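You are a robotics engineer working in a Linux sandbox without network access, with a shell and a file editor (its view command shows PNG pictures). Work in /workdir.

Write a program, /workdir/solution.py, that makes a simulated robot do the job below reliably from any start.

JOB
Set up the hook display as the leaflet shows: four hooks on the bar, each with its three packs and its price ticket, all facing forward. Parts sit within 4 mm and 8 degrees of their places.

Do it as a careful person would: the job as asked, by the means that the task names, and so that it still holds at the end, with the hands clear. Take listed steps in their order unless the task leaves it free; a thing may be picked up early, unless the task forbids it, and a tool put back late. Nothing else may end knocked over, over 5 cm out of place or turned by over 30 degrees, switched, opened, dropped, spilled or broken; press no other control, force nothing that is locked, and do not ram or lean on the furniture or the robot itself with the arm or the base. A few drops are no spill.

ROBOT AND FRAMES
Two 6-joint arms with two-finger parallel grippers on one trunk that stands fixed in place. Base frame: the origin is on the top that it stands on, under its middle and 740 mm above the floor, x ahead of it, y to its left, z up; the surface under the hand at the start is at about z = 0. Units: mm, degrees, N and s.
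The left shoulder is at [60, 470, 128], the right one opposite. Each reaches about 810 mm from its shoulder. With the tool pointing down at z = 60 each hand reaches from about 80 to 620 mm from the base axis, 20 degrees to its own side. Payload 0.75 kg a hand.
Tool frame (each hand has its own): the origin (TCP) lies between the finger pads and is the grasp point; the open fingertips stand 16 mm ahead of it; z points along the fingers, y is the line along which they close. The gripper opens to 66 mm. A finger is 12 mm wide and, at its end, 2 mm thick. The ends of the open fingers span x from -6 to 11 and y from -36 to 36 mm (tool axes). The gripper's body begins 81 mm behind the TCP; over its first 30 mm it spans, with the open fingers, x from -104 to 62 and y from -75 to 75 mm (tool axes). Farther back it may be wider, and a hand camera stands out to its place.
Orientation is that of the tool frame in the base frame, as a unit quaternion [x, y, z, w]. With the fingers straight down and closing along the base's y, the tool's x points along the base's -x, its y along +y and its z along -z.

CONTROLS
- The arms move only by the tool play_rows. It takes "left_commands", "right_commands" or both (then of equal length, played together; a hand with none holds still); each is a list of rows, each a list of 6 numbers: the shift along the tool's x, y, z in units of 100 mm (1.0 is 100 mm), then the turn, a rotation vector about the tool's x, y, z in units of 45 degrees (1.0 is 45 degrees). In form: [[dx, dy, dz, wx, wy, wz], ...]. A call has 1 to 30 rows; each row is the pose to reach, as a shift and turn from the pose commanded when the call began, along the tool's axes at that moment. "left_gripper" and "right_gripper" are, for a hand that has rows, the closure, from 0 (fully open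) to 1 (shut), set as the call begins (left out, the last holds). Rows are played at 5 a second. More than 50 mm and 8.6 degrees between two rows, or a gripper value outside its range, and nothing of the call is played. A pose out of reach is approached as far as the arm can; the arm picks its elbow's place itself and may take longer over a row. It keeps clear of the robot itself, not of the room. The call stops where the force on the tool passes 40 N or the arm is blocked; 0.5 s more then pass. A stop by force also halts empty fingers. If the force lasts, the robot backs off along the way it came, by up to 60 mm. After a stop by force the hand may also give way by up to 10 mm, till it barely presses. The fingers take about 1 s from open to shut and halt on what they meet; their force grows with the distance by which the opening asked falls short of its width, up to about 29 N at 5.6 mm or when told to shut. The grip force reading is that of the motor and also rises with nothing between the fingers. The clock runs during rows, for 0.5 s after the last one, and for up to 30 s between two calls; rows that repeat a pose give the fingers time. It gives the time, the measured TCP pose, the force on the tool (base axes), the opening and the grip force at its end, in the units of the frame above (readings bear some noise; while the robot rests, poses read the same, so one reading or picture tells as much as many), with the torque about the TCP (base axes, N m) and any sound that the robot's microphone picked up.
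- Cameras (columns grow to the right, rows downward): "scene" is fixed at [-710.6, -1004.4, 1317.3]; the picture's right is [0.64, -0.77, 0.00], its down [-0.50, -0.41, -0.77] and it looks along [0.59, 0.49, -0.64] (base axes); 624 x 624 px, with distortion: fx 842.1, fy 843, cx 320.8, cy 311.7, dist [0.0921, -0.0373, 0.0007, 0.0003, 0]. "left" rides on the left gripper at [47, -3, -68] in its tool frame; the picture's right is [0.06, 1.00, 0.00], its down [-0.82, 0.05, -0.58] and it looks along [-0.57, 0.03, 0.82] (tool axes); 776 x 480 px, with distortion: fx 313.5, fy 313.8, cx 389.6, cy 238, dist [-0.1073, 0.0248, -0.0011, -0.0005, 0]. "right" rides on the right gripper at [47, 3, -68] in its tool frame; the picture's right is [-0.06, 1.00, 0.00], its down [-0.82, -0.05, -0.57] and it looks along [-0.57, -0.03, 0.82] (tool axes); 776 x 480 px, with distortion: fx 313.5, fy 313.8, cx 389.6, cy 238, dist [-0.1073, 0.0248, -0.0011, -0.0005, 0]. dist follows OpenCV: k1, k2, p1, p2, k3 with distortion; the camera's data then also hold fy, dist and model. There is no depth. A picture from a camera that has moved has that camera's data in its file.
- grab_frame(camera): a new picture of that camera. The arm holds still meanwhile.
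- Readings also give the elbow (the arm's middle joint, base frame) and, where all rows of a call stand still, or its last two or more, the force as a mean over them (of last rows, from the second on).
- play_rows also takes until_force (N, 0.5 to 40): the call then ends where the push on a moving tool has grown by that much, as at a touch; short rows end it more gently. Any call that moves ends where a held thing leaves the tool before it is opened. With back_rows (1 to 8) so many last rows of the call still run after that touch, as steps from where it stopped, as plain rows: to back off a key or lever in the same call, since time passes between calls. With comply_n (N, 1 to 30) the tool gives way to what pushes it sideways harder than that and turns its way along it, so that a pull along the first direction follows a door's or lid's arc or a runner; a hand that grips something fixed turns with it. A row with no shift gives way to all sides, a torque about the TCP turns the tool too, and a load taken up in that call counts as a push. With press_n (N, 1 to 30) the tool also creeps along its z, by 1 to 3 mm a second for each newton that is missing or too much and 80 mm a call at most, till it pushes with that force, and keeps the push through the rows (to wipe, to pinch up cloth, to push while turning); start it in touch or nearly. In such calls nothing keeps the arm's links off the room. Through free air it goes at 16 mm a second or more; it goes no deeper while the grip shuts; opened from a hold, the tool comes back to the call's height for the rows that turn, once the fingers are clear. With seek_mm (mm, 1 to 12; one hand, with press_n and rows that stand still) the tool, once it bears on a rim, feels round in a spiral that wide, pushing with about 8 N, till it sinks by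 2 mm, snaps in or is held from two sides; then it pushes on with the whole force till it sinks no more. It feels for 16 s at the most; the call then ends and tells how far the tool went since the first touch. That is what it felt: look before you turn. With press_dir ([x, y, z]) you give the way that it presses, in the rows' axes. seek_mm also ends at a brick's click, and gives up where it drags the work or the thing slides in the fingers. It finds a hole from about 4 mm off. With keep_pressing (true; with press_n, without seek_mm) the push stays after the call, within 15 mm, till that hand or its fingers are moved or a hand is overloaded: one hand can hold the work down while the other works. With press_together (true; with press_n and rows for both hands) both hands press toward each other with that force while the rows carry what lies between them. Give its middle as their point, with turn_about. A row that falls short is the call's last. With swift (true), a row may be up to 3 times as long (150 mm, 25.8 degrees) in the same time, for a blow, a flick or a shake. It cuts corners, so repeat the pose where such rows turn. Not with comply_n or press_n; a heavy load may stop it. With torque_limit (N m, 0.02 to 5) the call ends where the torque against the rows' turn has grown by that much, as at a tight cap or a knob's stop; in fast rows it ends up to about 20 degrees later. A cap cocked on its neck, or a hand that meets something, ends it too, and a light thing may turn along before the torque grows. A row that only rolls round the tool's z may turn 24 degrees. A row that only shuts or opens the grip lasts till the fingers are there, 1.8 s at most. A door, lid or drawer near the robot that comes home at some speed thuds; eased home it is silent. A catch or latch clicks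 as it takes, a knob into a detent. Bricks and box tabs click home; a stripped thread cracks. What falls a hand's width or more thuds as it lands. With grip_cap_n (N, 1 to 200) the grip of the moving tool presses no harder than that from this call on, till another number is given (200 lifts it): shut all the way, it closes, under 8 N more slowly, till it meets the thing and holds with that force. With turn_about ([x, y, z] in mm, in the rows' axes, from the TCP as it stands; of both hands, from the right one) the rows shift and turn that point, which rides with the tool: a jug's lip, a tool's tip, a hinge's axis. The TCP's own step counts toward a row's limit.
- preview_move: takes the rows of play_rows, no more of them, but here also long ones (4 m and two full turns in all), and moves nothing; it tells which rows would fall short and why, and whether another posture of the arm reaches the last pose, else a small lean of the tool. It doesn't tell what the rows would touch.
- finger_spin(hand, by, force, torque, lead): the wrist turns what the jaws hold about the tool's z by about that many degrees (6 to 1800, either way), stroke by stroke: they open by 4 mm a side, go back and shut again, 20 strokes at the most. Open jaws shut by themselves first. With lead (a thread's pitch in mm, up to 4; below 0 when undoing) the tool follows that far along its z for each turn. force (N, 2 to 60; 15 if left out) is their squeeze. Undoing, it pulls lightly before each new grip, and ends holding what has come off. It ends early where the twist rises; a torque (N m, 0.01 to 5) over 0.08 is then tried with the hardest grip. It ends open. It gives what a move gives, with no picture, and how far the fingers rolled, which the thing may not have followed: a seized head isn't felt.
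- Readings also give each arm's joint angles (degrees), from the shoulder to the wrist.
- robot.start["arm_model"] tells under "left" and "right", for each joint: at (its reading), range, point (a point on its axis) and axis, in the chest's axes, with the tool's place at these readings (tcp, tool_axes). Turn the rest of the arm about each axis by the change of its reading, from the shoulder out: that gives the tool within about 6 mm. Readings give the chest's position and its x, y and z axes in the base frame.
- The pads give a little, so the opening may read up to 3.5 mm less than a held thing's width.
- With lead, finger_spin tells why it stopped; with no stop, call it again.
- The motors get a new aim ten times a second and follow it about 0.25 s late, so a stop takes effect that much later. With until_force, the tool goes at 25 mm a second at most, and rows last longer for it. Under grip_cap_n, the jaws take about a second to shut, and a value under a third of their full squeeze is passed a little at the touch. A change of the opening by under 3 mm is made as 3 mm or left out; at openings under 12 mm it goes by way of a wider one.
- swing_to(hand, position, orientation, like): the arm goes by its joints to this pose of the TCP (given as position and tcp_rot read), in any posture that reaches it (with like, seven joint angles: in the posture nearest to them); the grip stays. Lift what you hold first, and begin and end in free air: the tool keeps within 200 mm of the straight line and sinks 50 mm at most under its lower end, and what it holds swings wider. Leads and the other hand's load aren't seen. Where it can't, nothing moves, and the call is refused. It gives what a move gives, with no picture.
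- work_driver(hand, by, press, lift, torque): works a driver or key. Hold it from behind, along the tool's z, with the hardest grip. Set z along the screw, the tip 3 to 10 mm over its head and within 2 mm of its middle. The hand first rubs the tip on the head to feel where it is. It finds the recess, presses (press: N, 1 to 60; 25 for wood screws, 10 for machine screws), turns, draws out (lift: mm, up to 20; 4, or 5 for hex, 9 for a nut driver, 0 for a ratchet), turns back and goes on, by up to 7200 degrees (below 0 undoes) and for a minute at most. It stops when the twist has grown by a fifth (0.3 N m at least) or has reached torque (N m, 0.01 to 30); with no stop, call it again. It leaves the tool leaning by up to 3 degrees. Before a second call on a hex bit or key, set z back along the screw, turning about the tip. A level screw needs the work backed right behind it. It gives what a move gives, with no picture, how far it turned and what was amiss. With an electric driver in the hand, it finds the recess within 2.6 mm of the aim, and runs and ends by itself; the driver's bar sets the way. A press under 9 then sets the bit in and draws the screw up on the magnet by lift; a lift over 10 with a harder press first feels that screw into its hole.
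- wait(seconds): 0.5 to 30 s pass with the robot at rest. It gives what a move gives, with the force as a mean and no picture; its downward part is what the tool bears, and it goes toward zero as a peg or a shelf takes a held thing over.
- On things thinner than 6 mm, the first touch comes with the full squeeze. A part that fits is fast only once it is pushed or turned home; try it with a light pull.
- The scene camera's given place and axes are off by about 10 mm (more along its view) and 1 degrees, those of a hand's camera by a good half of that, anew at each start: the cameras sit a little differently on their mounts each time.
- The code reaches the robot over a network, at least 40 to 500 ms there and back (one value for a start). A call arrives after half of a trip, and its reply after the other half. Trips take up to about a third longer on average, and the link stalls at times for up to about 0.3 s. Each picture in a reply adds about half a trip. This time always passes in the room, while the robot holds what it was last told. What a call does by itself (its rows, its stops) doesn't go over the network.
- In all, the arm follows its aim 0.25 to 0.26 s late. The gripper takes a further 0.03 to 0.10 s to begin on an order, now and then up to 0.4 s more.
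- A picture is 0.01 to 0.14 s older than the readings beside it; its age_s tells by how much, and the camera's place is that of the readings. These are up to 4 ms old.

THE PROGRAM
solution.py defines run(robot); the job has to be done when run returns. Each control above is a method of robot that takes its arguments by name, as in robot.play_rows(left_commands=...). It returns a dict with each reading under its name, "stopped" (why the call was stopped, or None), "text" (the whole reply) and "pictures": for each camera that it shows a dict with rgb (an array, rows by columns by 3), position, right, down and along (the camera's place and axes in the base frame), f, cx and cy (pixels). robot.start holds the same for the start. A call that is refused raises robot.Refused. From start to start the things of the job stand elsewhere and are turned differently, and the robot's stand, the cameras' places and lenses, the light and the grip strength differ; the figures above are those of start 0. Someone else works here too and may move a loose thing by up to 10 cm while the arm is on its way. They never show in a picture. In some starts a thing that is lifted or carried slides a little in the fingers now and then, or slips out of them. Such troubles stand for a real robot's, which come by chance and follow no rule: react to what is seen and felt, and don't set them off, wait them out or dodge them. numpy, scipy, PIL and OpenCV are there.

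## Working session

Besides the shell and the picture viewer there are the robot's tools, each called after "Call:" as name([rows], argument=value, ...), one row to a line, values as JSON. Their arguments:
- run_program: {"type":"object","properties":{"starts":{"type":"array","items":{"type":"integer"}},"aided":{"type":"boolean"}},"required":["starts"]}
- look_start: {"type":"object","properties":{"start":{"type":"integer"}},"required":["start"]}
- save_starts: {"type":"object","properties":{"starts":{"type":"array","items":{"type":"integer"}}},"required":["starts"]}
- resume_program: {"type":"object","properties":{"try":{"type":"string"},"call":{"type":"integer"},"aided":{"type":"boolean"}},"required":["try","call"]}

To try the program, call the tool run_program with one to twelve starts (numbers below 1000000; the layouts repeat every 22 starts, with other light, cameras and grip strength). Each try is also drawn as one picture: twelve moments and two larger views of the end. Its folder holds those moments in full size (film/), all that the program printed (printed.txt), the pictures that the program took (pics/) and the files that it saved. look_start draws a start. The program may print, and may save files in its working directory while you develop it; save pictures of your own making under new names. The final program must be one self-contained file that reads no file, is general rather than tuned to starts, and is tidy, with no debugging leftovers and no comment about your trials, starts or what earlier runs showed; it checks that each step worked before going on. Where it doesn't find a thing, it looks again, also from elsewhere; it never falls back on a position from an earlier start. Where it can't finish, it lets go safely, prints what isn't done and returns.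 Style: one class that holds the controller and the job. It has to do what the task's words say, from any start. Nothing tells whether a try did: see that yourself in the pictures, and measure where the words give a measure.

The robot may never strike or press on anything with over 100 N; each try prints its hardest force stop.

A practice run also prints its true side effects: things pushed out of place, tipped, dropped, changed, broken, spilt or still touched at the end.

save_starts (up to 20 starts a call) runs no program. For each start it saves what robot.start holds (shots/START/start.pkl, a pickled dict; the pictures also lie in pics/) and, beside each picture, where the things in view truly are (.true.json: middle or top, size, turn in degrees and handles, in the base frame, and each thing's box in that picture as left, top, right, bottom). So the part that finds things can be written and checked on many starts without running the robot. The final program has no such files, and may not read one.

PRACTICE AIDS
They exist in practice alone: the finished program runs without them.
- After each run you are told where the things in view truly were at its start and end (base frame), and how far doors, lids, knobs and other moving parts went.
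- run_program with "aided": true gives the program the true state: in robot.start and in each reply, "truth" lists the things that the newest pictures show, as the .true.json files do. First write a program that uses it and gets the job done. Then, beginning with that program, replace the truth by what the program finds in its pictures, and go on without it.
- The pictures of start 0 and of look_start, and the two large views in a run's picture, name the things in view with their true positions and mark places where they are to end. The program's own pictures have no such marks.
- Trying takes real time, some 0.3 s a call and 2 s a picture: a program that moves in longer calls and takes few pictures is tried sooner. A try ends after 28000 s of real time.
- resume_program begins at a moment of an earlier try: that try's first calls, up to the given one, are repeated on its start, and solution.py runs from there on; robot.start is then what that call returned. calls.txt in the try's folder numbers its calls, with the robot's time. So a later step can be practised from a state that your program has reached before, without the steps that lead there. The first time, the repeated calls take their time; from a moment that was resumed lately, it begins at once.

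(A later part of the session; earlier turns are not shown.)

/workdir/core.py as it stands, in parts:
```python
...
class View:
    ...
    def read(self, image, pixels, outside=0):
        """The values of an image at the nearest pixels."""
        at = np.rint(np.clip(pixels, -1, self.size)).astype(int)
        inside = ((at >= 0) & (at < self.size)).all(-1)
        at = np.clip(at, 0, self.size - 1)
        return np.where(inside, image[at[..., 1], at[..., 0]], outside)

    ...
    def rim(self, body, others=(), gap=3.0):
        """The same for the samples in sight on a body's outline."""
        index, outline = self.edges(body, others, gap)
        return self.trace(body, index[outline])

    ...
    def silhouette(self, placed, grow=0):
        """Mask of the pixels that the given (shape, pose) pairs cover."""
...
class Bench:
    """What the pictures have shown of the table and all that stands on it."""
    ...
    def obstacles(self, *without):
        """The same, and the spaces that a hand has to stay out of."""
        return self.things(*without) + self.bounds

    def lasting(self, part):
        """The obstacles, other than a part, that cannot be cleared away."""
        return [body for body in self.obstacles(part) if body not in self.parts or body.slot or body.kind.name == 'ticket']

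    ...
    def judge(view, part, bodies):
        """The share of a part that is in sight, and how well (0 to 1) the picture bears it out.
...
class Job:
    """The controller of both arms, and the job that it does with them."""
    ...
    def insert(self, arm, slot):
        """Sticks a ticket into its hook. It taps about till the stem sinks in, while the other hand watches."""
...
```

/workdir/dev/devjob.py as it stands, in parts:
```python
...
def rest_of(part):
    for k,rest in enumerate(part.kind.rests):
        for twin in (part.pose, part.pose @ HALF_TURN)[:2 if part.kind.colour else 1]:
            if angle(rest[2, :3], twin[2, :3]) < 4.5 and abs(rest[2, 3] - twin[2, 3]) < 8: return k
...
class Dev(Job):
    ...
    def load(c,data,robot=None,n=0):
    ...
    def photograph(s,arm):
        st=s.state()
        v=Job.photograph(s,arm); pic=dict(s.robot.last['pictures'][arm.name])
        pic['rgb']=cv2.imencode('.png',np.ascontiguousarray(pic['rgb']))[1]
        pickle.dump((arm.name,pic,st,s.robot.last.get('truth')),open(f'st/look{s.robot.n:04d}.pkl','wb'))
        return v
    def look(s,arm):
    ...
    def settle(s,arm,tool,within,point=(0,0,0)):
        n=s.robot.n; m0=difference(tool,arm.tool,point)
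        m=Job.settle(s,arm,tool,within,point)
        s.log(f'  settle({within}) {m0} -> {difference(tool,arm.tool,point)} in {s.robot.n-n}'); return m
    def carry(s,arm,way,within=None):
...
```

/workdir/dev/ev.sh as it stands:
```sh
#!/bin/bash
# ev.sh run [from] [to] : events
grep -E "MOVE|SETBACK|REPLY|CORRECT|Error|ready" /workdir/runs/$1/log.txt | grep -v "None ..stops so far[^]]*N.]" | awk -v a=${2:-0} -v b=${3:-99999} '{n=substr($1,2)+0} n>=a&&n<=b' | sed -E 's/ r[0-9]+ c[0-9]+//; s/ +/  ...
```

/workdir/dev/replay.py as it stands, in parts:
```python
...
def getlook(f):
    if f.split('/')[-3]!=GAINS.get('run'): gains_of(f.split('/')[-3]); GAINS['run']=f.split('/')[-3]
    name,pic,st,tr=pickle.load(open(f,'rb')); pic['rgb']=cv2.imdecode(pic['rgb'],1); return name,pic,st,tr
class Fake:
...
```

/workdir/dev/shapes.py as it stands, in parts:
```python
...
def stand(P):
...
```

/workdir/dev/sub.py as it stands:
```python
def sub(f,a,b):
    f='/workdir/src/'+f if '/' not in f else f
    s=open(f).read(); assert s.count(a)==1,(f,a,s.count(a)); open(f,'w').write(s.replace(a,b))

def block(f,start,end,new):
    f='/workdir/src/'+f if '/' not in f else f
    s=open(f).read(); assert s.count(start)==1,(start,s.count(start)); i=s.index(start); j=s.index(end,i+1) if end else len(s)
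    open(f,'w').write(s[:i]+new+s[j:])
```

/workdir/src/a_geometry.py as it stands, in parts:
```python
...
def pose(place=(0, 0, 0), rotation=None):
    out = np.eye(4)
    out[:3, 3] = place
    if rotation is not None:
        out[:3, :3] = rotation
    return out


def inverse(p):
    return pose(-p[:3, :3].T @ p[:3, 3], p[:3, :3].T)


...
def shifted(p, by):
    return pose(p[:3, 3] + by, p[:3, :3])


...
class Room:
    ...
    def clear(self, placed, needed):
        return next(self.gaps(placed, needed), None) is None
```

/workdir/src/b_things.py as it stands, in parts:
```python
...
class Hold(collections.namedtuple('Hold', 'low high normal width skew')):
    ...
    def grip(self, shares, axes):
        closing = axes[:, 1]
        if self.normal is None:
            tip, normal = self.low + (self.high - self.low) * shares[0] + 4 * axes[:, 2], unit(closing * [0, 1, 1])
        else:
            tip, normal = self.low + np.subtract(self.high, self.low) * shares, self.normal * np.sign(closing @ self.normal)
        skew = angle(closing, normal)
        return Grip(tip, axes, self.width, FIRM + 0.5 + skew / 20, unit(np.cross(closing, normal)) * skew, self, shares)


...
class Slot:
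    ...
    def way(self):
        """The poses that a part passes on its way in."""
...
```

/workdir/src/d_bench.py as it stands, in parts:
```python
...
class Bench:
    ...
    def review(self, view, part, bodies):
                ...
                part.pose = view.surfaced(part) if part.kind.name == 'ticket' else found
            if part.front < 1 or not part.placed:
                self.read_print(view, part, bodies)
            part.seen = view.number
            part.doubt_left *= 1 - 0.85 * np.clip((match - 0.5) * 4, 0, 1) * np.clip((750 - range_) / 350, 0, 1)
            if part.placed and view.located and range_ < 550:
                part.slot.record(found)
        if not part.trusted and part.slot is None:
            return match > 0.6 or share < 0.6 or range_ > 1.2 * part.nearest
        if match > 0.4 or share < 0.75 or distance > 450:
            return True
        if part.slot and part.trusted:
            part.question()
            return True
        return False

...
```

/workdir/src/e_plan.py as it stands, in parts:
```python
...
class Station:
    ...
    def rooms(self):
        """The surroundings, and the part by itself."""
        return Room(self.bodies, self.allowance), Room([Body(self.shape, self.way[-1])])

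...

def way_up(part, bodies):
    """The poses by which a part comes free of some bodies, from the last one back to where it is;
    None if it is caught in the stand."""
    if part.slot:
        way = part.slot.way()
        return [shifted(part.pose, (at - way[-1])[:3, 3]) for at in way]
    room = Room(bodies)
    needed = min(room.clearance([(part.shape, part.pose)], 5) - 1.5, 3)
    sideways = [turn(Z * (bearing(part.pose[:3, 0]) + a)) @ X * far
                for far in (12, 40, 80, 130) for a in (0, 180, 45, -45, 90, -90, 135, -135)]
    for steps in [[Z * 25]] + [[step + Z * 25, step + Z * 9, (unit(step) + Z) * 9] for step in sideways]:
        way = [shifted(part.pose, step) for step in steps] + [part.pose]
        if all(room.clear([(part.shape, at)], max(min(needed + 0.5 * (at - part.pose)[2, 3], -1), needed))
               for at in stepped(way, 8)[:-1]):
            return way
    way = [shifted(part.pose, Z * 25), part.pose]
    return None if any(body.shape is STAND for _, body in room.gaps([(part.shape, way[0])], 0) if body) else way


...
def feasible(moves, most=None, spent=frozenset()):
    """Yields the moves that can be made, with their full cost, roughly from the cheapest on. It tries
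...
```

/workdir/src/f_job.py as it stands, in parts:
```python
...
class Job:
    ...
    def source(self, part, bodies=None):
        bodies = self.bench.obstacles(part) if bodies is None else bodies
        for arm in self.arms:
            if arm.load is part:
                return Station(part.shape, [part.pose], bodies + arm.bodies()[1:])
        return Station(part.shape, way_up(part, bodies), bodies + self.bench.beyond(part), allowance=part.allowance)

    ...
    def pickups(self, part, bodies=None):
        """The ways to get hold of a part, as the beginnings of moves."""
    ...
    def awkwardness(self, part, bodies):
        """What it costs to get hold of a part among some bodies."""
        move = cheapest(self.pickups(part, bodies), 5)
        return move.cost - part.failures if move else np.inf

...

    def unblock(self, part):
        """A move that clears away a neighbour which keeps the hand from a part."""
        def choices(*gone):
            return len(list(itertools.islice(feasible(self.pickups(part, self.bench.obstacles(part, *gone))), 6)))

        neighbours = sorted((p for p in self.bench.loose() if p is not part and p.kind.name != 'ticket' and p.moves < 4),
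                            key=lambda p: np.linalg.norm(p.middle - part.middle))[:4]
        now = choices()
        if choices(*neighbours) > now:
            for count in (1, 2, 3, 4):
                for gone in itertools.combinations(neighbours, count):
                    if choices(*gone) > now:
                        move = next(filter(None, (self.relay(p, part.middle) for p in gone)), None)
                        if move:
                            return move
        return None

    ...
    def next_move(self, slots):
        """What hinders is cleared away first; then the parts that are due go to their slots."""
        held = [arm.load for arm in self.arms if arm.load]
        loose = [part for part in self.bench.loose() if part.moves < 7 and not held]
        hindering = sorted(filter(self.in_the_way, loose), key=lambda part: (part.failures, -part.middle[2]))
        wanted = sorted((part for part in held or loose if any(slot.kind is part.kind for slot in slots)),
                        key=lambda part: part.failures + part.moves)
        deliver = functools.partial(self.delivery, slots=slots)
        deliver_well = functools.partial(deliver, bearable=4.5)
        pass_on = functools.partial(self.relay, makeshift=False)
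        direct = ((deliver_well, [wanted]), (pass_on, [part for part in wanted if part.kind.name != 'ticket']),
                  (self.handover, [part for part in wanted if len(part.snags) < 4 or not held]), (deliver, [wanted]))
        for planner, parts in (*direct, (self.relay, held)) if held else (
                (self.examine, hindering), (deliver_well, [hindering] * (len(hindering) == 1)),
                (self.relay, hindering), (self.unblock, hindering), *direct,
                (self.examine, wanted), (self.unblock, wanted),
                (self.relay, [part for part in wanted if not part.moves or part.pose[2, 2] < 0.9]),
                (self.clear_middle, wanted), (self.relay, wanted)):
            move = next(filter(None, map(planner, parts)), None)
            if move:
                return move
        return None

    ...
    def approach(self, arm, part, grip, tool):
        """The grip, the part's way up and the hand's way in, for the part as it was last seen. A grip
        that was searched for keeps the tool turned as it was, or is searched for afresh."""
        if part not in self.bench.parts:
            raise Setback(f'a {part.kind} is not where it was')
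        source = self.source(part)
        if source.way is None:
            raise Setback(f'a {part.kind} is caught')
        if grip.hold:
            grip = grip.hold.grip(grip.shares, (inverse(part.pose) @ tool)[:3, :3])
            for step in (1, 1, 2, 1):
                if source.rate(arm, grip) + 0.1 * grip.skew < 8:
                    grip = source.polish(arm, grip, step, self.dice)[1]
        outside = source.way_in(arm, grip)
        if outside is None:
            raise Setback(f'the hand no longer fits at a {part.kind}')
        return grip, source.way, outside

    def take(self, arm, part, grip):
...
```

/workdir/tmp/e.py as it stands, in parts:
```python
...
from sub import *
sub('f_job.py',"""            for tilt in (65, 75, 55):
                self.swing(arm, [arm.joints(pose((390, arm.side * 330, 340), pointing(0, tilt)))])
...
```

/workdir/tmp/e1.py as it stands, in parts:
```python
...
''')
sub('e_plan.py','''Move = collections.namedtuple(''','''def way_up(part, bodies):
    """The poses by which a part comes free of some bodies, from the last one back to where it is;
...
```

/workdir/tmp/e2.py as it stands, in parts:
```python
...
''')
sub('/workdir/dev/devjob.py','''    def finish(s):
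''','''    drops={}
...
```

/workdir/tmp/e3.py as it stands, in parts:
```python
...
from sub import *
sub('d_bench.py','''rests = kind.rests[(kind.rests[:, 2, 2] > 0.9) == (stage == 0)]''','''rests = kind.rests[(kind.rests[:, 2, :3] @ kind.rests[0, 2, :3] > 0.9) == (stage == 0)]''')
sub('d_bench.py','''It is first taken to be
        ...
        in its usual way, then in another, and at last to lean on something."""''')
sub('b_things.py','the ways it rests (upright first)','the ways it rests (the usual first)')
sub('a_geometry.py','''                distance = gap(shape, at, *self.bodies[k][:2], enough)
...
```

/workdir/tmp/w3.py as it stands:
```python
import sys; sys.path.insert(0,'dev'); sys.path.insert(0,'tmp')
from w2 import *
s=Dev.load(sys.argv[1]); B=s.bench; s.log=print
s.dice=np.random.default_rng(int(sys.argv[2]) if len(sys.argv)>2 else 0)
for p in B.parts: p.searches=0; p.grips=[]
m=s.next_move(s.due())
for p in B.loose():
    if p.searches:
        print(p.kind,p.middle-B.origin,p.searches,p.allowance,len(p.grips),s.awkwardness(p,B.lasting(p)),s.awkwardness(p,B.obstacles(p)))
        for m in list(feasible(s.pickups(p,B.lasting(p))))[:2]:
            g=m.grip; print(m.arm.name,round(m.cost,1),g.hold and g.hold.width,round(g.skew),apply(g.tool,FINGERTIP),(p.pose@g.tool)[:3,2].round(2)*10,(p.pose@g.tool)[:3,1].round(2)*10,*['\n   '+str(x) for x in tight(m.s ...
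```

```bash
cd /workdir && grep -H -B6 -E "^ +\+ [a-z]+ pack.*rest=(1|2|None)" runs/03[1-5]*/log.txt | awk '/look (left|right)/{l=$0} /\+ [a-z]+ pack.*rest=(1|2|None)/{split(l,a," "); print a[1], $2,$3,$4,$5,$6,$7,$8,$9,$10}' | sed 's/runs\///; s/\/log.txt-\[/ /' | sort -u | tee tmp/lying.txt | cut -c1-100
```

```text
032_start50 680 + green pack [356.2 67.5 145.8] rest=None yaw=0 
032_start50 901 + yellow pack [ 355.7 -202.5 141.8] rest=None yaw=0
032_start56 646 + green pack [371.8 207.5 150.1] rest=None yaw=-0 
032_start56 654 + green pack [372. 209.1 145.6] rest=None yaw=-0 
032_start56 658 + green pack [343.9 209.3 146.3] rest=None yaw=-0 
032_start56 658 + green pack [371.2 209.2 146.3] rest=None yaw=-0 
032_start56 665 + green pack [371.6 209.5 146.4] rest=None yaw=-0 
032_start56 671 + green pack [344.4 209.5 146.6] rest=None yaw=-0 
032_start56 671 + green pack [371.8 209.1 146.5] rest=None yaw=-1 
032_start56 683 + green pack [371.8 209. 145.6] rest=None yaw=-0 
032_start56 683 + green pack [399.6 209.3 146.4] rest=None yaw=-0 
032_start56 685 + green pack [343.7 209.2 146.4] rest=None yaw=-0 
032_start56 887 + green pack [398.5 209.6 146.2] rest=None yaw=-0 
032_start56 889 + green pack [371.6 208.7 146. ] rest=None yaw=-0
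032_start62 16 + red pack [670.1 287.8 15.7] rest=1 yaw=-95 
032_start62 16 + yellow pack [505.9 52.6 24.8] rest=2 yaw=-11 
034_start65 20 + green pack [175.4 -58.9 53.2] rest=None yaw=-167 
034_start65 64 + yellow pack [ 93.6 128. 14.3] rest=1 yaw=69
034_start66 12 + red pack [ 255.6 -303.6 23.8] rest=2 yaw=-7
034_start66 26 + blue pack [283.9 476.2 23.9] rest=2 yaw=168 
034_start66 508 + red pack [260. 80.2 13.8] rest=1 yaw=129 
034_start82 15 + green pack [ 233.2 -411.1 13.2] rest=1 yaw=-55
034_start85 12 + yellow pack [ 49.6 205.1 61.2] rest=None yaw=150
035_start81 36 + yellow pack [464.1 -24.7 25.6] rest=2 yaw=-3 
035_start87 32 + yellow pack [488.5 27.8 59.1] rest=None yaw=84 
```

```bash
cd /workdir && cat > tmp/x3.py <<'E'
import sys; sys.path.insert(0,'dev')
from devjob import *
from replay import *
old=Bench.identify
def ident(B,view,mask,pixels,kinds,bodies):
    p=old(B,view,mask,pixels,kinds,bodies)
    if p and p.kind.name=='pack' and p.pose[2,2]<.995:
        o=view.silhouette([(p.shape,p.pose)],3)
        _,px,nr=view.rim(p,bodies)
        print('   ',p.kind,p.middle,B.rest_of(p),'cover %.2f'%view.read(o,pixels).mean(),'spill %.2f'%view.read(mask,px+4*nr).mean(),np.round(B.judge(view,p,bodies),2).tolist())
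    return p
Bench.identify=ident
for run,n in [('032_start62',16),('034_start65',20),('034_start65',64),('034_start66',12),('034_start66',26),('034_start66',508),('034_start82',15),('034_start85',12),('035_start81',36),('035_start87',32)]:
    name,pic,st,tr=getlook(f'runs/{run}/st/look{n:04d}.pkl'); s=Dev.load(st); B=s.bench
    print(run,n)
    arm=s.arms[name=='right']; s.robot=Fake(); s.robot.pic=pic; s.photograph=lambda a:Job.photograph(s,a); v=Job.look(s,arm)
E
python tmp/x3.py
```

```text
032_start62 16
    red pack [687.5 319.1  11.5] 1 cover 0.99 spill 0.06 [0.89, 0.87]
034_start65 20
034_start65 64
    yellow pack [ 93.6 127.9  14.2] 1 cover 1.00 spill 0.12 [0.99, 1.03]
034_start66 12
    red pack [ 255.8 -308.8   21. ] 2 cover 0.95 spill 0.17 [0.93, 0.81]
034_start66 26
    blue pack [286.7 489.   16.9] 2 cover 1.00 spill 0.00 [0.89, 1.02]
034_start66 508
    red pack [260.2  78.2  10. ] 1 cover 1.00 spill 0.08 [1.0, 1.01]
034_start82 15
    green pack [ 233.2 -407.8    7.4] 1 cover 1.00 spill 0.11 [0.99, 0.9]
034_start85 12
    yellow pack [ 49.6 205.1  61.2] None cover 1.00 spill 0.41 [1.0, 0.95]
035_start81 36
    yellow pack [464.1 -24.7  25.6] 2 cover 1.00 spill 0.00 [0.92, 0.8]
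035_start87 32
```

```bash
cd /workdir && sed -i "s/view.read(mask,px+4\*nr).mean()/view.read(view.paint[p.kind.colour],px+5*nr).mean()/" tmp/x3.py && python tmp/x3.py; grep -n -E "red pack \[ ?25[0-9].* -30|blue pack \[28" runs/034_start66/log.txt | head
```

```text
032_start62 16
    red pack [687.5 319.1  11.5] 1 cover 0.99 spill 0.16 [0.89, 0.87]
034_start65 20
034_start65 64
    yellow pack [ 93.6 127.9  14.2] 1 cover 1.00 spill 0.12 [0.99, 1.03]
034_start66 12
    red pack [ 255.8 -308.8   21. ] 2 cover 0.95 spill 0.11 [0.93, 0.81]
034_start66 26
    blue pack [286.7 489.   16.9] 2 cover 1.00 spill 0.25 [0.89, 1.02]
034_start66 508
    red pack [260.2  78.2  10. ] 1 cover 1.00 spill 0.07 [1.0, 1.01]
034_start82 15
    green pack [ 233.2 -407.8    7.4] 1 cover 1.00 spill 0.10 [0.99, 0.9]
034_start85 12
    yellow pack [ 49.6 205.1  61.2] None cover 1.00 spill 0.41 [1.0, 0.95]
035_start81 36
    yellow pack [464.1 -24.7  25.6] 2 cover 1.00 spill 0.21 [0.92, 0.8]
035_start87 32
5:     + red pack [ 255.6 -303.6   23.8] rest=2 yaw=-7
16:     - red pack [ 255.6 -303.6   23.8]
22:     + blue pack [283.9 476.2  23.9] rest=2 yaw=168
25:     - blue pack [283.9 476.2  23.9]
```

```bash
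cd /workdir && cp -r src src_v6 && cat dev/sub.py && python - <<'E'
import sys; sys.path.insert(0,'dev')
from sub import *
sub('d_bench.py',"""            return match > 0.6 or share < 0.6 or range_ > 1.2 * part.nearest
""","""            toppled = part.kind.name == 'pack' and part.pose[2, 2] < 0.9  # which fits into the outline of one that stands
            return match > (0.72 if toppled else 0.6) or share < 0.6 or range_ > 1.2 * part.nearest
""")
E
dev/build.sh; python dev/replay.py 035_start81 33 49 -v | cut -c1-150
```

```text
def sub(f,a,b):
    f='/workdir/src/'+f if '/' not in f else f
    s=open(f).read(); assert s.count(a)==1,(f,a,s.count(a)); open(f,'w').write(s.replace(a,b))

def block(f,start,end,new):
    f='/workdir/src/'+f if '/' not in f else f
    s=open(f).read(); assert s.count(start)==1,(start,s.count(start)); i=s.index(start); j=s.index(end,i+1) if end else len(s)
    open(f,'w').write(s[:i]+new+s[j:])
[33 t0 r0 c1] look right 0.1s loc=0  unseen=234
[36 t0 r1 c2] look left 0.8s loc=1 [-1.8  1.5  1.1  0.3  0.   0.2] unseen=197
     + red pack [521.8 185.   68. ] rest=0 yaw=-84
     + yellow pack [462.7 -23.9  25.6] rest=2 yaw=-5
[38 t0 r1 c2] look left 0.3s loc=1 [-0.7  0.2 -0.1 -0.1 -0.1 -0. ] unseen=177
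[40 t0 r2 c3] look left 0.4s loc=1 [ 4.5 -0.   4.6 -0.1  0.8 -0.1] unseen=151
     + yellow pack [471.9  -3.1  58.3] rest=0 yaw=8
     - yellow pack [464.6 -34.   24.3]
[43 t0 r2 c3] look right 0.3s loc=1 [ 1.1 -2.   1.9  0.2  0.5  0.1] unseen=149
[46 t0 r3 c3] look right 0.3s loc=1 [-0.3  1.9  1.9 -0.4  0.   0. ] unseen=111
[49 t0 r3 c4] look right 0.3s loc=1 [ 0.4 -1.1  1.2  0.1 -0.  -0. ] unseen=28
035_start81 looks 7 done after None cpu 3 missing []
   yellow pack [470.4  -0.5  56.9] rest 0 front 0.5 near 360 doubt 0.15 | scourer pack [94.6 27.8  4.9] -13 0
   [('rail', array([ 50.2, 385.2]), 0.1, array([1.4, 1.7])), ('rack', array([   5.1, -365.3]), -0.1, array([1.3, 1.4])), ('leaflet', array([  86.4, -4
```

```bash
cd /workdir && python - <<'E'
import sys; sys.path.insert(0,'dev')
from sub import *
sub('b_things.py',"FIRM + 0.5 + skew / 20, unit","FIRM + 0.7 + (skew / 27) ** 2, unit")
sub('e_plan.py','''def way_up(part, bodies):
    """The poses by which a part comes free of some bodies, from the last one back to where it is;
    None if it is caught in the stand."""
''','''def way_up(part, bodies, rise=Z * 25):
    """The poses by which a part comes free of some bodies, from the last one back to where it is;
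    None if it is caught in the stand."""
''')
sub('e_plan.py',"for steps in [[Z * 25]] + [[step","for steps in [[rise]] + [[step")
sub('e_plan.py',"way = [shifted(part.pose, Z * 25), part.pose]","way = [shifted(part.pose, rise), part.pose]")
sub('f_job.py','''        that was searched for keeps the tool turned as it was, or is searched for afresh."""
''','''        that was searched for is refined from how the tool is turned. A part that has no room to turn
        square in the fingers leaves the way the hand came."""
''')
sub('f_job.py','''        return grip, source.way, outside
''','''        if grip.skew > 10 and not source.rooms[0].clear([(part.shape, source.way[0] @ grip.tool @ inverse(grip.other))], 0):
            return grip, way_up(part, source.bodies, (outside - part.pose @ grip.tool)[:3, 3]) or source.way, outside
        return grip, source.way, outside
''')
block('f_job.py','    def unblock(self, part):','        neighbours = sorted(','''    def unblock(self, part, margin=np.inf):
        """A move that clears away a neighbour which keeps the hand from a part, or from those grips on it
        that come within a margin of the best."""
        def choices(*gone):
            moves = feasible(self.pickups(part, self.bench.obstacles(part, *gone)))
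            return sum(move.cost < best + margin for move in itertools.islice(moves, 6))

        best = self.awkwardness(part, self.bench.lasting(part)) + part.failures
''')
sub('f_job.py','''                (self.relay, hindering), (self.unblock, hindering), *direct,
''','''                (functools.partial(self.unblock, margin=1), [part for part in hindering if part.grips]),
                (self.relay, hindering), (self.unblock, hindering), *direct,
''')
sub('/workdir/dev/devjob.py',"in {s.robot.n-n}'); return m","in {s.robot.n-n} F={np.array(s.robot.last.get(arm.name+\"_contact_force\",0))}'); return m")
E
dev/build.sh; (python tmp/w3.py runs/035_start103/st/0081.pkl 0 > tmp/a.txt & python tmp/w3.py runs/035_start103/st/0081.pkl 1 > tmp/b.txt; wait; cat tmp/a.txt tmp/b.txt | cut -c1-220)
```

```text
MOVE right yellow pack [470.6   0.   56.6] -> [ 156.  -177.6   81.7] cost 11.9 approach [ 0.4 -0.8 -0.4] closing [-0.7 -0.5  0.5] plan 27.1s
yellow pack [34.6 22.6 56.6] 1 0 12 9.871241402686517 9.871241402686517
right 10.9 2 48 [ 0. 14. 25.] [-4.7  7.9 -3.8] [5.9 6.1 5.3] 
   ([30, 73, 23, 67, 87, 50], 5.4, [('fing', 'gSTAND', 4.8), ('fing', 'side1', 4.8), ('hand', 'gSTAND', 2.8), ('hand', 'side1', 2.8), ('cuff', 'gSTAND', 6.6), ('fore', 'gSTAND', 2.4)]) 
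   ([30, 72, 21, 67, 89, 54], 5.5, [('fing', 'gSTAND', 4.8), ('fing', 'side1', 4.8), ('hand', 'gSTAND', 2.8), ('hand', 'side1', 2.8), ('fore', 'gSTAND', 2.5)]) 
   ([27, 73, 21, 67, 90, 51], 5.4, [('wrist', 'fleaflet', 2.0), ('cuff', 'fleaflet', 5.6)])
left 11.5 2 40 [  0.  -12.   21.4] [-5.4 -7.9 -2.7] [-8.4  5.1  1.9] 
   ([-29, 75, 25, -71, 92, -91], 3.3, [('fing', 'gSTAND', 2.3), ('fing', 'side1', 2.3), ('hand', 'gSTAND', 2.0), ('hand', 'side1', 2.0)]) 
   ([-29, 73, 23, -71, 92, -95], 4.8, [('fing', 'gSTAND', 2.3), ('fing', 'side1', 2.3), ('hand', 'gSTAND', 2.0), ('hand', 'side1', 2.0)]) 
   ([-26, 76, 21, -71, 95, -93], 2.2, [])
MOVE right yellow pack [470.6   0.   56.6] -> [ 256.  -527.6   81.7] cost 13.4 approach [ 0.3 -0.9 -0.4] closing [ 0.6 -0.1  0.8] plan 27.3s
yellow pack [34.6 22.6 56.6] 1 0 11 9.12917965833661 9.12917965833661
right 10.1 2 52 [ 0. 15. 25.] [-4.5  8.1 -3.8] [-6.3  0.2  7.8] 
   ([30, 70, 28, 67, 85, -39], 8.1, [('fing', 'gSTAND', 3.7), ('fing', 'side1', 3.7), ('hand', 'gSTAND', 3.5), ('hand', 'side1', 3.2), ('cuff', 'gSTAND', 4.1), ('fore', 'gSTAND', 2.6)]) 
   ([30, 69, 25, 67, 86, -35], 9.3, [('fing', 'gSTAND', 3.7), ('fing', 'side1', 3.7), ('hand', 'gSTAND', 3.8), ('hand', 'side1', 3.8), ('cuff', 'gSTAND', 4.9), ('fore', 'gSTAND', 2.6)]) 
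   ([27, 70, 27, 67, 88, -38], 8.6, [])
right 10.5 2 51 [ 0.  15.  21.3] [-4.6  8.  -3.9] [5.6 6.  5.7] 
   ([30, 71, 27, 67, 86, 45], 6.9, [('fing', 'gSTAND', 4.9), ('fing', 'side1', 4.9), ('hand', 'gSTAND', 2.3), ('hand', 'side1', 2.3), ('cuff', 'gSTAND', 5.1), ('fore', 'gSTAND', 2.7)]) 
   ([30, 70, 24, 66, 87, 49], 8.0, [('fing', 'gSTAND', 4.9), ('fing', 'side1', 4.9), ('hand', 'gSTAND', 2.9), ('hand', 'side1', 2.9), ('cuff', 'gSTAND', 6.2), ('fore', 'gSTAND', 2.7)]) 
   ([27, 71, 25, 66, 89, 46], 7.2, [('wrist', 'fleaflet', 5.0)])
```

```bash
cd /workdir && cat solution.py && sed -i 's/150/170/' solution.py
```

```text
import sys; sys.path.insert(0,'/workdir/dev')
from devjob import *
CAP["calls"]=150
def run(robot):
    j=Dev(robot); core.print=lambda *a: j.log(*a) if str(a[0]).startswith('Setback') else print(str(a[0])[:100])
    try: j.run()
    except Exception as e:
        j.log(traceback.format_exc()); print('crash',e)
```

Call:
run_program(starts=[15,37,81,103,43,18], aided=true)

```text
start 15: the program ran to its end; ended at 590 s after 171 calls; force stops 0; side effects: none; picture: runs/037_start15/film.png
truly, at the start (base frame, mm): display hook middle [174.0, 375.0, 23.0], turned -83.0 degrees; green price ticket middle [412.0, -428.0, 27.0], turned -90.0 degrees; scourer pack middle [-32.0, -340.0, 52.0], turned 1.0 degrees; scourer pack middle [142.0, 70.0, 52.0], turned 99.0 degrees; scourer pack middle [375.0, -21.0, 52.0], turned -70.0 degrees; display hook middle [494.0, 321.0, 23.0], turned 76.0 degrees; blue price ticket middle [412.0, -332.0, 27.0], turned -90.0 degrees; rim block pack middle [386.0, 82.0, 62.0], turned 50.0 degrees; rim block pack middle [248.0, -36.0, 62.0], turned 172.0 degrees; rim block pack middle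 [340.0, 384.0, 62.0], turned -102.0 degrees; display hook middle [420.0, 501.0, 23.0], turned 156.0 degrees; red price ticket middle [468.0, -428.0, 27.0], turned -90.0 degrees; lint sheet pack middle [232.0, -274.0, 67.0], turned 172.0 degrees; lint sheet pack middle [79.0, 311.0, 67.0], turned 99.0 degrees; lint sheet pack middle [522.0, 190.0, 67.0], turned -161.0 degrees; display hook middle [261.0, 61.0, 23.0], turned -1.0 degrees
truly, at the end (base frame, mm): display hook middle [174.0, 375.0, 23.0], turned -83.0 degrees; green price ticket middle [412.0, -428.0, 27.0], turned -90.0 degrees; scourer pack middle [-32.0, -340.0, 52.0], turned 1.0 degrees; scourer pack middle [142.0, 70.0, 52.0], turned 99.0 degrees; scourer pack middle [178.0, -118.0, 52.0], turned -161.0 degrees; display hook middle [494.0, 321.0, 23.0], turned 76.0 degrees; blue price ticket middle [412.0, -332.0, 27.0], turned -90.0 degrees; rim block pack middle [284.0, 280.0, 62.0], turned -72.0 degrees; rim block pack middle [248.0, -36.0, 62.0], turned 172.0 degrees; rim block pack middle [340.0, 384.0, 62.0], turned -102.0 degrees; display hook middle [420.0, 501.0, 23.0], turned 156.0 degrees; red price ticket middle [468.0, -428.0, 27.0], turned -90.0 degrees; lint sheet pack middle [232.0, -274.0, 67.0], turned 172.0 degrees; lint sheet pack middle [79.0, 311.0, 67.0], turned 99.0 degrees; lint sheet pack middle [105.0, -71.0, 67.0], turned 144.0 degrees; display hook middle [261.0, 61.0, 23.0], turned -1.0 degrees
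crash dev cap

start 37: the program ran to its end; ended at 564 s after 171 calls; force stops 0; side effects: none; picture: runs/037_start37/film.png
truly, at the start (base frame, mm): display hook middle [173.0, 375.0, 23.0], turned -83.0 degrees; green price ticket middle [412.0, -428.0, 27.0], turned -90.0 degrees; scourer pack middle [-32.0, -340.0, 52.0], turned 1.0 degrees; scourer pack middle [142.0, 70.0, 52.0], turned 99.0 degrees; scourer pack middle [375.0, -21.0, 52.0], turned -70.0 degrees; display hook middle [494.0, 321.0, 23.0], turned 76.0 degrees; blue price ticket middle [412.0, -332.0, 27.0], turned -90.0 degrees; rim block pack middle [386.0, 82.0, 62.0], turned 50.0 degrees; rim block pack middle [248.0, -36.0, 62.0], turned 172.0 degrees; rim block pack middle [340.0, 384.0, 62.0], turned -102.0 degrees; display hook middle [420.0, 501.0, 23.0], turned 156.0 degrees; red price ticket middle [468.0, -428.0, 27.0], turned -90.0 degrees; lint sheet pack middle [232.0, -274.0, 67.0], turned 172.0 degrees; lint sheet pack middle [79.0, 311.0, 67.0], turned 99.0 degrees; display hook middle [261.0, 61.0, 23.0], turned -1.0 degrees; yellow price ticket middle [468.0, -332.0, 27.0], turned -90.0 degrees
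truly, at the end (base frame, mm): display hook middle [384.0, 119.0, 196.0], turned -90.0 degrees; green price ticket middle [412.0, -428.0, 27.0], turned -90.0 degrees; scourer pack middle [-32.0, -340.0, 52.0], turned 1.0 degrees; scourer pack middle [142.0, 70.0, 52.0], turned 99.0 degrees; scourer pack middle [104.0, -70.0, 52.0], turned 148.0 degrees; display hook middle [494.0, 321.0, 23.0], turned 76.0 degrees; blue price ticket middle [412.0, -332.0, 27.0], turned -90.0 degrees; rim block pack middle [206.0, 205.0, 62.0], turned -60.0 degrees; rim block pack middle [248.0, -36.0, 62.0], turned 172.0 degrees; rim block pack middle [340.0, 384.0, 62.0], turned -102.0 degrees; display hook middle [420.0, 501.0, 23.0], turned 156.0 degrees; red price ticket middle [468.0, -428.0, 27.0], turned -90.0 degrees; lint sheet pack middle [232.0, -274.0, 67.0], turned 172.0 degrees; lint sheet pack middle [79.0, 311.0, 67.0], turned 99.0 degrees; lint sheet pack middle [205.0, -122.0, 67.0], turned -111.0 degrees; display hook middle [261.0, 61.0, 23.0], turned -1.0 degrees
crash dev cap

start 81: the program ran to its end; ended at 504 s after 171 calls; force stops 0; side effects: hd hook is still touched; picture: runs/037_start81/film.png
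truly, at the start (base frame, mm): display hook middle [173.0, 375.0, 23.0], turned -83.0 degrees; green price ticket middle [412.0, -428.0, 27.0], turned -90.0 degrees; scourer pack middle [-32.0, -340.0, 52.0], turned 1.0 degrees; scourer pack middle [142.0, 70.0, 52.0], turned 99.0 degrees; scourer pack middle [375.0, -21.0, 52.0], turned -70.0 degrees; display hook middle [494.0, 321.0, 23.0], turned 76.0 degrees; blue price ticket middle [412.0, -332.0, 27.0], turned -90.0 degrees; rim block pack middle [386.0, 82.0, 62.0], turned 50.0 degrees; rim block pack middle [248.0, -36.0, 62.0], turned 172.0 degrees; rim block pack middle [340.0, 384.0, 62.0], turned -102.0 degrees; display hook middle [420.0, 501.0, 23.0], turned 156.0 degrees; red price ticket middle [468.0, -428.0, 27.0], turned -90.0 degrees; lint sheet pack middle [232.0, -274.0, 67.0], turned 172.0 degrees; lint sheet pack middle [79.0, 311.0, 67.0], turned 99.0 degrees; display hook middle [261.0, 61.0, 23.0], turned -1.0 degrees; yellow price ticket middle [468.0, -332.0, 27.0], turned -90.0 degrees
truly, at the end (base frame, mm): display hook middle [360.0, 119.0, 223.0], turned -89.0 degrees; green price ticket middle [412.0, -428.0, 27.0], turned -90.0 degrees; scourer pack middle [-32.0, -340.0, 52.0], turned 1.0 degrees; scourer pack middle [142.0, 70.0, 52.0], turned 99.0 degrees; scourer pack middle [154.0, -19.0, 52.0], turned -124.0 degrees; display hook middle [494.0, 321.0, 23.0], turned 76.0 degrees; blue price ticket middle [412.0, -332.0, 27.0], turned -90.0 degrees; rim block pack middle [281.0, 279.0, 62.0], turned -61.0 degrees; rim block pack middle [248.0, -36.0, 62.0], turned 172.0 degrees; rim block pack middle [340.0, 384.0, 62.0], turned -102.0 degrees; display hook middle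 [420.0, 501.0, 23.0], turned 156.0 degrees; red price ticket middle [468.0, -428.0, 27.0], turned -90.0 degrees; lint sheet pack middle [232.0, -274.0, 67.0], turned 172.0 degrees; lint sheet pack middle [79.0, 311.0, 67.0], turned 99.0 degrees; lint sheet pack middle [158.0, -122.0, 67.0], turned 170.0 degrees; display hook middle [261.0, 61.0, 23.0], turned -1.0 degrees
crash dev cap

start 103: the program ran to its end; ended at 529 s after 171 calls; force stops 0; side effects: none; picture: runs/037_start103/film.png
truly, at the start (base frame, mm): display hook middle [174.0, 375.0, 23.0], turned -83.0 degrees; green price ticket middle [412.0, -428.0, 27.0], turned -90.0 degrees; scourer pack middle [-32.0, -340.0, 52.0], turned 1.0 degrees; scourer pack middle [142.0, 70.0, 52.0], turned 99.0 degrees; scourer pack middle [375.0, -21.0, 52.0], turned -70.0 degrees; display hook middle [494.0, 321.0, 23.0], turned 76.0 degrees; blue price ticket middle [412.0, -332.0, 27.0], turned -90.0 degrees; rim block pack middle [386.0, 82.0, 62.0], turned 50.0 degrees; rim block pack middle [248.0, -36.0, 62.0], turned 172.0 degrees; rim block pack middle [340.0, 384.0, 62.0], turned -102.0 degrees; display hook middle [420.0, 501.0, 23.0], turned 156.0 degrees; red price ticket middle [468.0, -428.0, 27.0], turned -90.0 degrees; lint sheet pack middle [232.0, -274.0, 67.0], turned 172.0 degrees; lint sheet pack middle [79.0, 311.0, 67.0], turned 99.0 degrees; lint sheet pack middle [522.0, 190.0, 67.0], turned -161.0 degrees; display hook middle [261.0, 61.0, 23.0], turned -1.0 degrees
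truly, at the end (base frame, mm): display hook middle [174.0, 375.0, 23.0], turned -83.0 degrees; green price ticket middle [412.0, -428.0, 27.0], turned -90.0 degrees; scourer pack middle [-32.0, -340.0, 52.0], turned 1.0 degrees; scourer pack middle [142.0, 70.0, 52.0], turned 99.0 degrees; scourer pack middle [104.0, -70.0, 52.0], turned -91.0 degrees; display hook middle [494.0, 321.0, 23.0], turned 76.0 degrees; blue price ticket middle [412.0, -332.0, 27.0], turned -90.0 degrees; rim block pack middle [232.0, 205.0, 62.0], turned -93.0 degrees; rim block pack middle [248.0, -36.0, 62.0], turned 172.0 degrees; rim block pack middle [340.0, 384.0, 62.0], turned -102.0 degrees; display hook middle [420.0, 501.0, 23.0], turned 156.0 degrees; red price ticket middle [468.0, -428.0, 27.0], turned -90.0 degrees; lint sheet pack middle [232.0, -274.0, 67.0], turned 172.0 degrees; lint sheet pack middle [79.0, 311.0, 67.0], turned 99.0 degrees; lint sheet pack middle [207.0, -122.0, 67.0], turned -106.0 degrees; display hook middle [261.0, 61.0, 23.0], turned -1.0 degrees
crash dev cap

start 43: the program ran to its end; ended at 391 s after 171 calls; force stops 0; side effects: hd hook is still touched; picture: runs/037_start43/film.png
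truly, at the start (base frame, mm): display hook middle [320.0, 531.0, 23.0], turned 109.0 degrees; green price ticket middle [412.0, -328.0, 27.0], turned -90.0 degrees; scourer pack middle [188.0, -50.0, 52.0], turned 103.0 degrees; scourer pack middle [377.0, 78.0, 52.0], turned -172.0 degrees; scourer pack middle [240.0, -391.0, 52.0], turned -152.0 degrees; display hook middle [647.0, 513.0, 23.0], turned 24.0 degrees; blue price ticket middle [412.0, -232.0, 27.0], turned -90.0 degrees; rim block pack middle [207.0, 32.0, 62.0], turned 44.0 degrees; rim block pack middle [290.0, -197.0, 62.0], turned 157.0 degrees; rim block pack middle [442.0, 532.0, 62.0], turned 150.0 degrees; display hook middle [357.0, 410.0, 23.0], turned -71.0 degrees; red price ticket middle [468.0, -328.0, 27.0], turned -90.0 degrees; lint sheet pack middle [341.0, -291.0, 67.0], turned 27.0 degrees; lint sheet pack middle [570.0, 200.0, 67.0], turned 136.0 degrees; lint sheet pack middle [203.0, 122.0, 67.0], turned -56.0 degrees; display hook middle [317.0, 652.0, 23.0], turned 145.0 degrees
truly, at the end (base frame, mm): display hook middle [385.0, 131.0, 197.0], turned -90.0 degrees; green price ticket middle [412.0, -328.0, 27.0], turned -90.0 degrees; scourer pack middle [188.0, -50.0, 52.0], turned 103.0 degrees; scourer pack middle [180.0, 232.0, 52.0], turned -121.0 degrees; scourer pack middle [240.0, -391.0, 52.0], turned -152.0 degrees; display hook middle [674.0, 554.0, 10.0], turned -97.0 degrees; blue price ticket middle [412.0, -232.0, 27.0], turned -90.0 degrees; rim block pack middle [207.0, 32.0, 62.0], turned 44.0 degrees; rim block pack middle [290.0, -197.0, 62.0], turned 157.0 degrees; rim block pack middle [442.0, 532.0, 62.0], turned 150.0 degrees; display hook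 middle [384.0, 220.0, 196.0], turned -90.0 degrees; red price ticket middle [468.0, -328.0, 27.0], turned -90.0 degrees; lint sheet pack middle [341.0, -291.0, 67.0], turned 27.0 degrees; lint sheet pack middle [570.0, 200.0, 67.0], turned 136.0 degrees; lint sheet pack middle [203.0, 122.0, 67.0], turned -56.0 degrees; display hook middle [384.0, 41.0, 198.0], turned -90.0 degrees
crash dev cap

start 18: the program ran to its end; ended at 384 s after 171 calls; force stops 0; side effects: hd hook is still touched; picture: runs/037_start18/film.png
truly, at the start (base frame, mm): display hook middle [415.0, 420.0, 23.0], turned 162.0 degrees; green price ticket middle [412.0, -528.0, 27.0], turned -90.0 degrees; scourer pack middle [169.0, -63.0, 52.0], turned -26.0 degrees; scourer pack middle [343.0, -78.0, 52.0], turned -177.0 degrees; scourer pack middle [89.0, -199.0, 52.0], turned 38.0 degrees; display hook middle [259.0, 433.0, 23.0], turned -134.0 degrees; blue price ticket middle [412.0, -432.0, 27.0], turned -90.0 degrees; rim block pack middle [515.0, -96.0, 62.0], turned 104.0 degrees; rim block pack middle [340.0, -171.0, 62.0], turned -70.0 degrees; rim block pack middle [266.0, 237.0, 62.0], turned 58.0 degrees; display hook middle [292.0, -58.0, 13.0], turned 159.0 degrees; red price ticket middle [468.0, -528.0, 27.0], turned -90.0 degrees; lint sheet pack middle [321.0, -518.0, 67.0], turned -14.0 degrees; lint sheet pack middle [655.0, 261.0, 67.0], turned -39.0 degrees; lint sheet pack middle [164.0, 217.0, 67.0], turned -137.0 degrees; display hook middle [618.0, -84.0, 23.0], turned 22.0 degrees
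truly, at the end (base frame, mm): display hook middle [415.0, 420.0, 23.0], turned 162.0 degrees; green price ticket middle [412.0, -528.0, 27.0], turned -90.0 degrees; scourer pack middle [169.0, -63.0, 52.0], turned -26.0 degrees; scourer pack middle [230.0, 31.0, 52.0], turned -111.0 degrees; scourer pack middle [89.0, -199.0, 52.0], turned 38.0 degrees; display hook middle [259.0, 433.0, 23.0], turned -134.0 degrees; blue price ticket middle [412.0, -432.0, 27.0], turned -90.0 degrees; rim block pack middle [126.0, 78.0, 62.0], turned 53.0 degrees; rim block pack middle [182.0, -271.0, 62.0], turned -110.0 degrees; rim block pack middle [266.0, 237.0, 62.0], turned 58.0 degrees; display hook middle [329.0, -67.0, 13.0], turned -133.0 degrees; red price ticket middle [468.0, -528.0, 27.0], turned -90.0 degrees; lint sheet pack middle [321.0, -518.0, 67.0], turned -14.0 degrees; lint sheet pack middle [655.0, 261.0, 67.0], turned -39.0 degrees; lint sheet pack middle [164.0, 217.0, 67.0], turned -137.0 degrees; display hook middle [618.0, -84.0, 23.0], turned 22.0 degrees
crash dev cap
```

```bash
cd /workdir && for s in 15 37 81 103 43 18; do echo == $s; W=125 dev/ev.sh 037_start$s | grep -v -E "ready|Error"; done
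```

```text
== 15
[58 t184] MOVE left blue pack [386 74 61 ] -> [280 272 91] cost 2.2 a [-0.5 0. -0.9] c [-0. -1. -0.] plan 30s
[75 t249] MOVE left red pack [523 183 66] -> [105 -77 101] cost 2.8 a [0.7 0. -0.7] c [-0. -1. -0.] plan 33s
[92 t315] MOVE right yellow pack [470 -0.4 56] -> [280 -402 81] cost 11 a [-0.3 0.9 -0.4] c [-0.6 0.1 0.8] plan 31s
[106 t373] SETBACK the fingers missed a yellow pack
[106 t373] MOVE right green pack [375 -29 50] -> [180 -127 71] cost 4.5 a [0.3 0. -1. ] c [-0. -1. -0.] plan 30s
[126 t442] MOVE right yellow pack [470 1.5 56] -> [305 -452 81] cost 11 a [-0.3 0.9 -0.4] c [0.6 0.5 0.6] plan 31s
[148 t508] SETBACK the fingers missed a yellow pack
[150 t514] MOVE right yellow pack [469 -0.1 56] -> [255 -477 81] cost 13 a [-0.4 0.8 -0.4] c [-0.6 -0.6 -0.5] plan 26s
[164 t566] SETBACK the fingers missed a yellow pack
[164 t566] MOVE left yellow pack [470 0.4 56] -> [130 147 81] cost 15 a [-0.6 -0.8 -0.2] c [0.8 -0.6 -0.1] plan 3.1s
== 37
[43 t131] MOVE left blue pack [387 74 61] -> [206 197 91] cost 1.7 a [-0.5 0. -0.9] c [-0. -1. -0.] plan 34s
[59 t188] MOVE right yellow pack [470 0.4 56] -> [156 -52 81] cost 10 a [-0.3 0.9 -0.4] c [0.6 0.5 0.6] plan 29s
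[75 t249] SETBACK the fingers missed a yellow pack
[78 t256] MOVE left red pack [523 183 66 ] -> [206 -127 101] cost 3.4 a [0.7 0. -0.7] c [-0. -1. -0.] plan 30s
[97 t325] MOVE right green pack [375 -25 53] -> [106 -77 71] cost 2.4 a [0.3 0. -1. ] c [-0. -1. -0.] plan 30s
[118 t397] MOVE right yellow pack [469 -0.8 56] -> [306 -452 81] cost 10 a [0.4 -0.8 -0.4] c [0.6 -0.1 0.8] plan 29s
[121 t434] SETBACK the hand no longer fits at a yellow pack
[121 t434] MOVE left yellow pack [470 -1.3 56] -> [106 -252 81] cost 17 a [-0.5 -0.8 -0.2] c [0.7 -0.6 0.5] plan 32s
[132 t487] MOVE left yellow pack [501 22 96] -> [99 149 24 ] cost 2.2 a [-0. -1. -0.] c [1. -0. 0.] plan 1.9s
[143 t513] MOVE left hook [172 369 22] -> hook 1 cost 2.1 a [0.2 0. -1. ] c [0. 1. 0.] plan 0.3s
[166 t550] MOVE right hook [263 53 23 ] -> hook 4 cost 3.0 a [0.3 0. -0.9] c [0. 1. 0.] plan 0.4s
== 81
[56 t151] MOVE left blue pack [387 75 61] -> [281 272 91] cost 2.2 a [-0.5 0. -0.9] c [-0. -1. -0.] plan 33s
[74 t212] MOVE left red pack [523 183 65] -> [156 -127 101] cost 3.0 a [0.7 0. -0.7] c [-0. -1. -0.] plan 33s
[93 t275] MOVE right yellow pack [470 -1.2 57 ] -> [306 -427 81] cost 10 a [-0.3 0.9 -0.4] c [0.6 0.5 0.6] plan 28s
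[117 t338] SETBACK the fingers missed a yellow pack
[120 t344] MOVE right green pack [376 -27 51] -> [156 -27 71] cost 3.7 a [0.3 0. -1. ] c [-0. -1. -0.] plan 28s
[137 t400] MOVE left yellow pack [471 0.4 56] -> [81 147 81] cost 10 a [-0.5 -0.8 -0.2] c [-0.8 0.5 0.2] plan 29s
[148 t453] MOVE left yellow pack [483 45 62 ] -> [81 172 81] cost 0.9 a [-0. -1. -0.2] c [-1. 0. 0.] plan 0.7s
[158 t479] MOVE left hook [173 369 24] -> hook 1 cost 2.1 a [0.2 0. -1. ] c [0. 1. 0.] plan 0.3s
== 103
[47 t139] MOVE left blue pack [387 73 61] -> [231 197 91] cost 4.0 a [-0.5 0. -0.9] c [-0. -1. -0.] plan 35s
[65 t198] MOVE left red pack [524 182 66] -> [206 -127 101] cost 2.6 a [0.7 0. -0.7] c [-0. -1. -0.] plan 33s
[87 t268] MOVE right yellow pack [471 -1.4 57] -> [106 -77 81] cost 10 a [-0.3 0.9 -0.4] c [0.6 0.5 0.6] plan 32s
[108 t330] SETBACK the fingers missed a yellow pack
[112 t342] MOVE right green pack [375 -28 51] -> [106 -77 71] cost 2.4 a [0.3 0. -1. ] c [-0. -1. -0.] plan 28s
[131 t403] MOVE left yellow pack [474 -2. 56] -> [81 172 81] cost 9.8 a [-0.5 -0.8 -0.2] c [-0.9 0.5 0.1] plan 31s
[141 t456] REPLY stopped in row 5 (left hand): the held thing left the tool
[143 t459] SETBACK a yellow pack slipped out of the left hand
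[150 t475] MOVE left yellow pack [485 47 56] -> [106 172 81] cost 11 a [0. 0.9 -0.5] c [1. 0. 0.] plan 22s
[171 t528] MOVE left hook [422 494 22] -> hook 1 cost 2.1 a [0.2 0. -1. ] c [0. 1. 0.] plan 0.3s
== 43
[38 t126] MOVE right yellow pack [482 24 56] -> [151 -178 81] cost 8.2 a [0.5 0.8 -0.5] c [-0.8 0.2 -0.5] plan 35s
[55 t191] MOVE left green pack [372 69 52] -> [176 221 71] cost 2.7 a [0. 0.3 -1. ] c [1. 0. 0.] plan 2.2s
[75 t232] MOVE left hook [353 402 22] -> hook 1 cost 2.0 a [0. 0. -1.] c [0. 1. 0.] plan 0.4s
[99 t270] MOVE left hook [317 522 22] -> hook 2 cost 2.2 a [0.2 0. -1. ] c [-0. -1. -0.] plan 0.3s
[125 t312] MOVE left hook [644 505 23 ] -> hook 3 cost 3.3 a [0. -0.5 -0.9] c [1. 0. 0.] plan 0.6s
[132 t325] SETBACK a hook is not where it was
[138 t340] MOVE left hook [313 644 22] -> hook 3 cost 3.3 a [0. -0.5 -0.9] c [1. 0. 0.] plan 0.7s
[164 t382] CORRECT hook 3 [-0.2 1.8 -1.7 0.1 -2.3 -0. ]
 s.log('CORRECT',slot.name,slot.error()); p=slot.part; Job.correct(s,slot)
== 18
[35 t116] MOVE right blue pack [342 -166 62 ] -> [182 -266 91] cost 0.8 a [0.3 0. -1. ] c [-0. -1. -0.] plan 33s
[51 t171] MOVE right blue pack [517 -95 61] -> [132 83 91] cost 4.9 a [0.1 -0.7 -0.7] c [1. 0.1 0.1] plan 3.4s
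[69 t207] MOVE right green pack [345 -72 51] -> [232 33 71] cost 0.7 a [0.3 0. -1. ] c [0. 1. 0.] plan 2.0s
[86 t240] MOVE right hook [296 -55 12] -> [314 -15 17] cost 9.7 a [-0.3 0. 1. ] c [-0. -1. -0.] plan 7.5s
[102 t273] MOVE right hook [357 -42 11] -> [295 -32 19] cost 11 a [-0.3 0. 1. ] c [0. 1. 0.] plan 4.4s
[122 t305] MOVE right hook [334 -66 12] -> [316 -12 18] cost 9.6 a [-0.3 0. 1. ] c [0. 1. 0.] plan 5.2s
[140 t331] MOVE right hook [357 -41 12] -> [298 -29 17] cost 11 a [-0.3 0. 1. ] c [0. 1. 0.] plan 5.5s
[157 t361] MOVE right hook [332 -66 12 ] -> [296 -31 17] cost 11 a [-0.3 0. 1. ] c [0. 1. 0.] plan 4.9s
```

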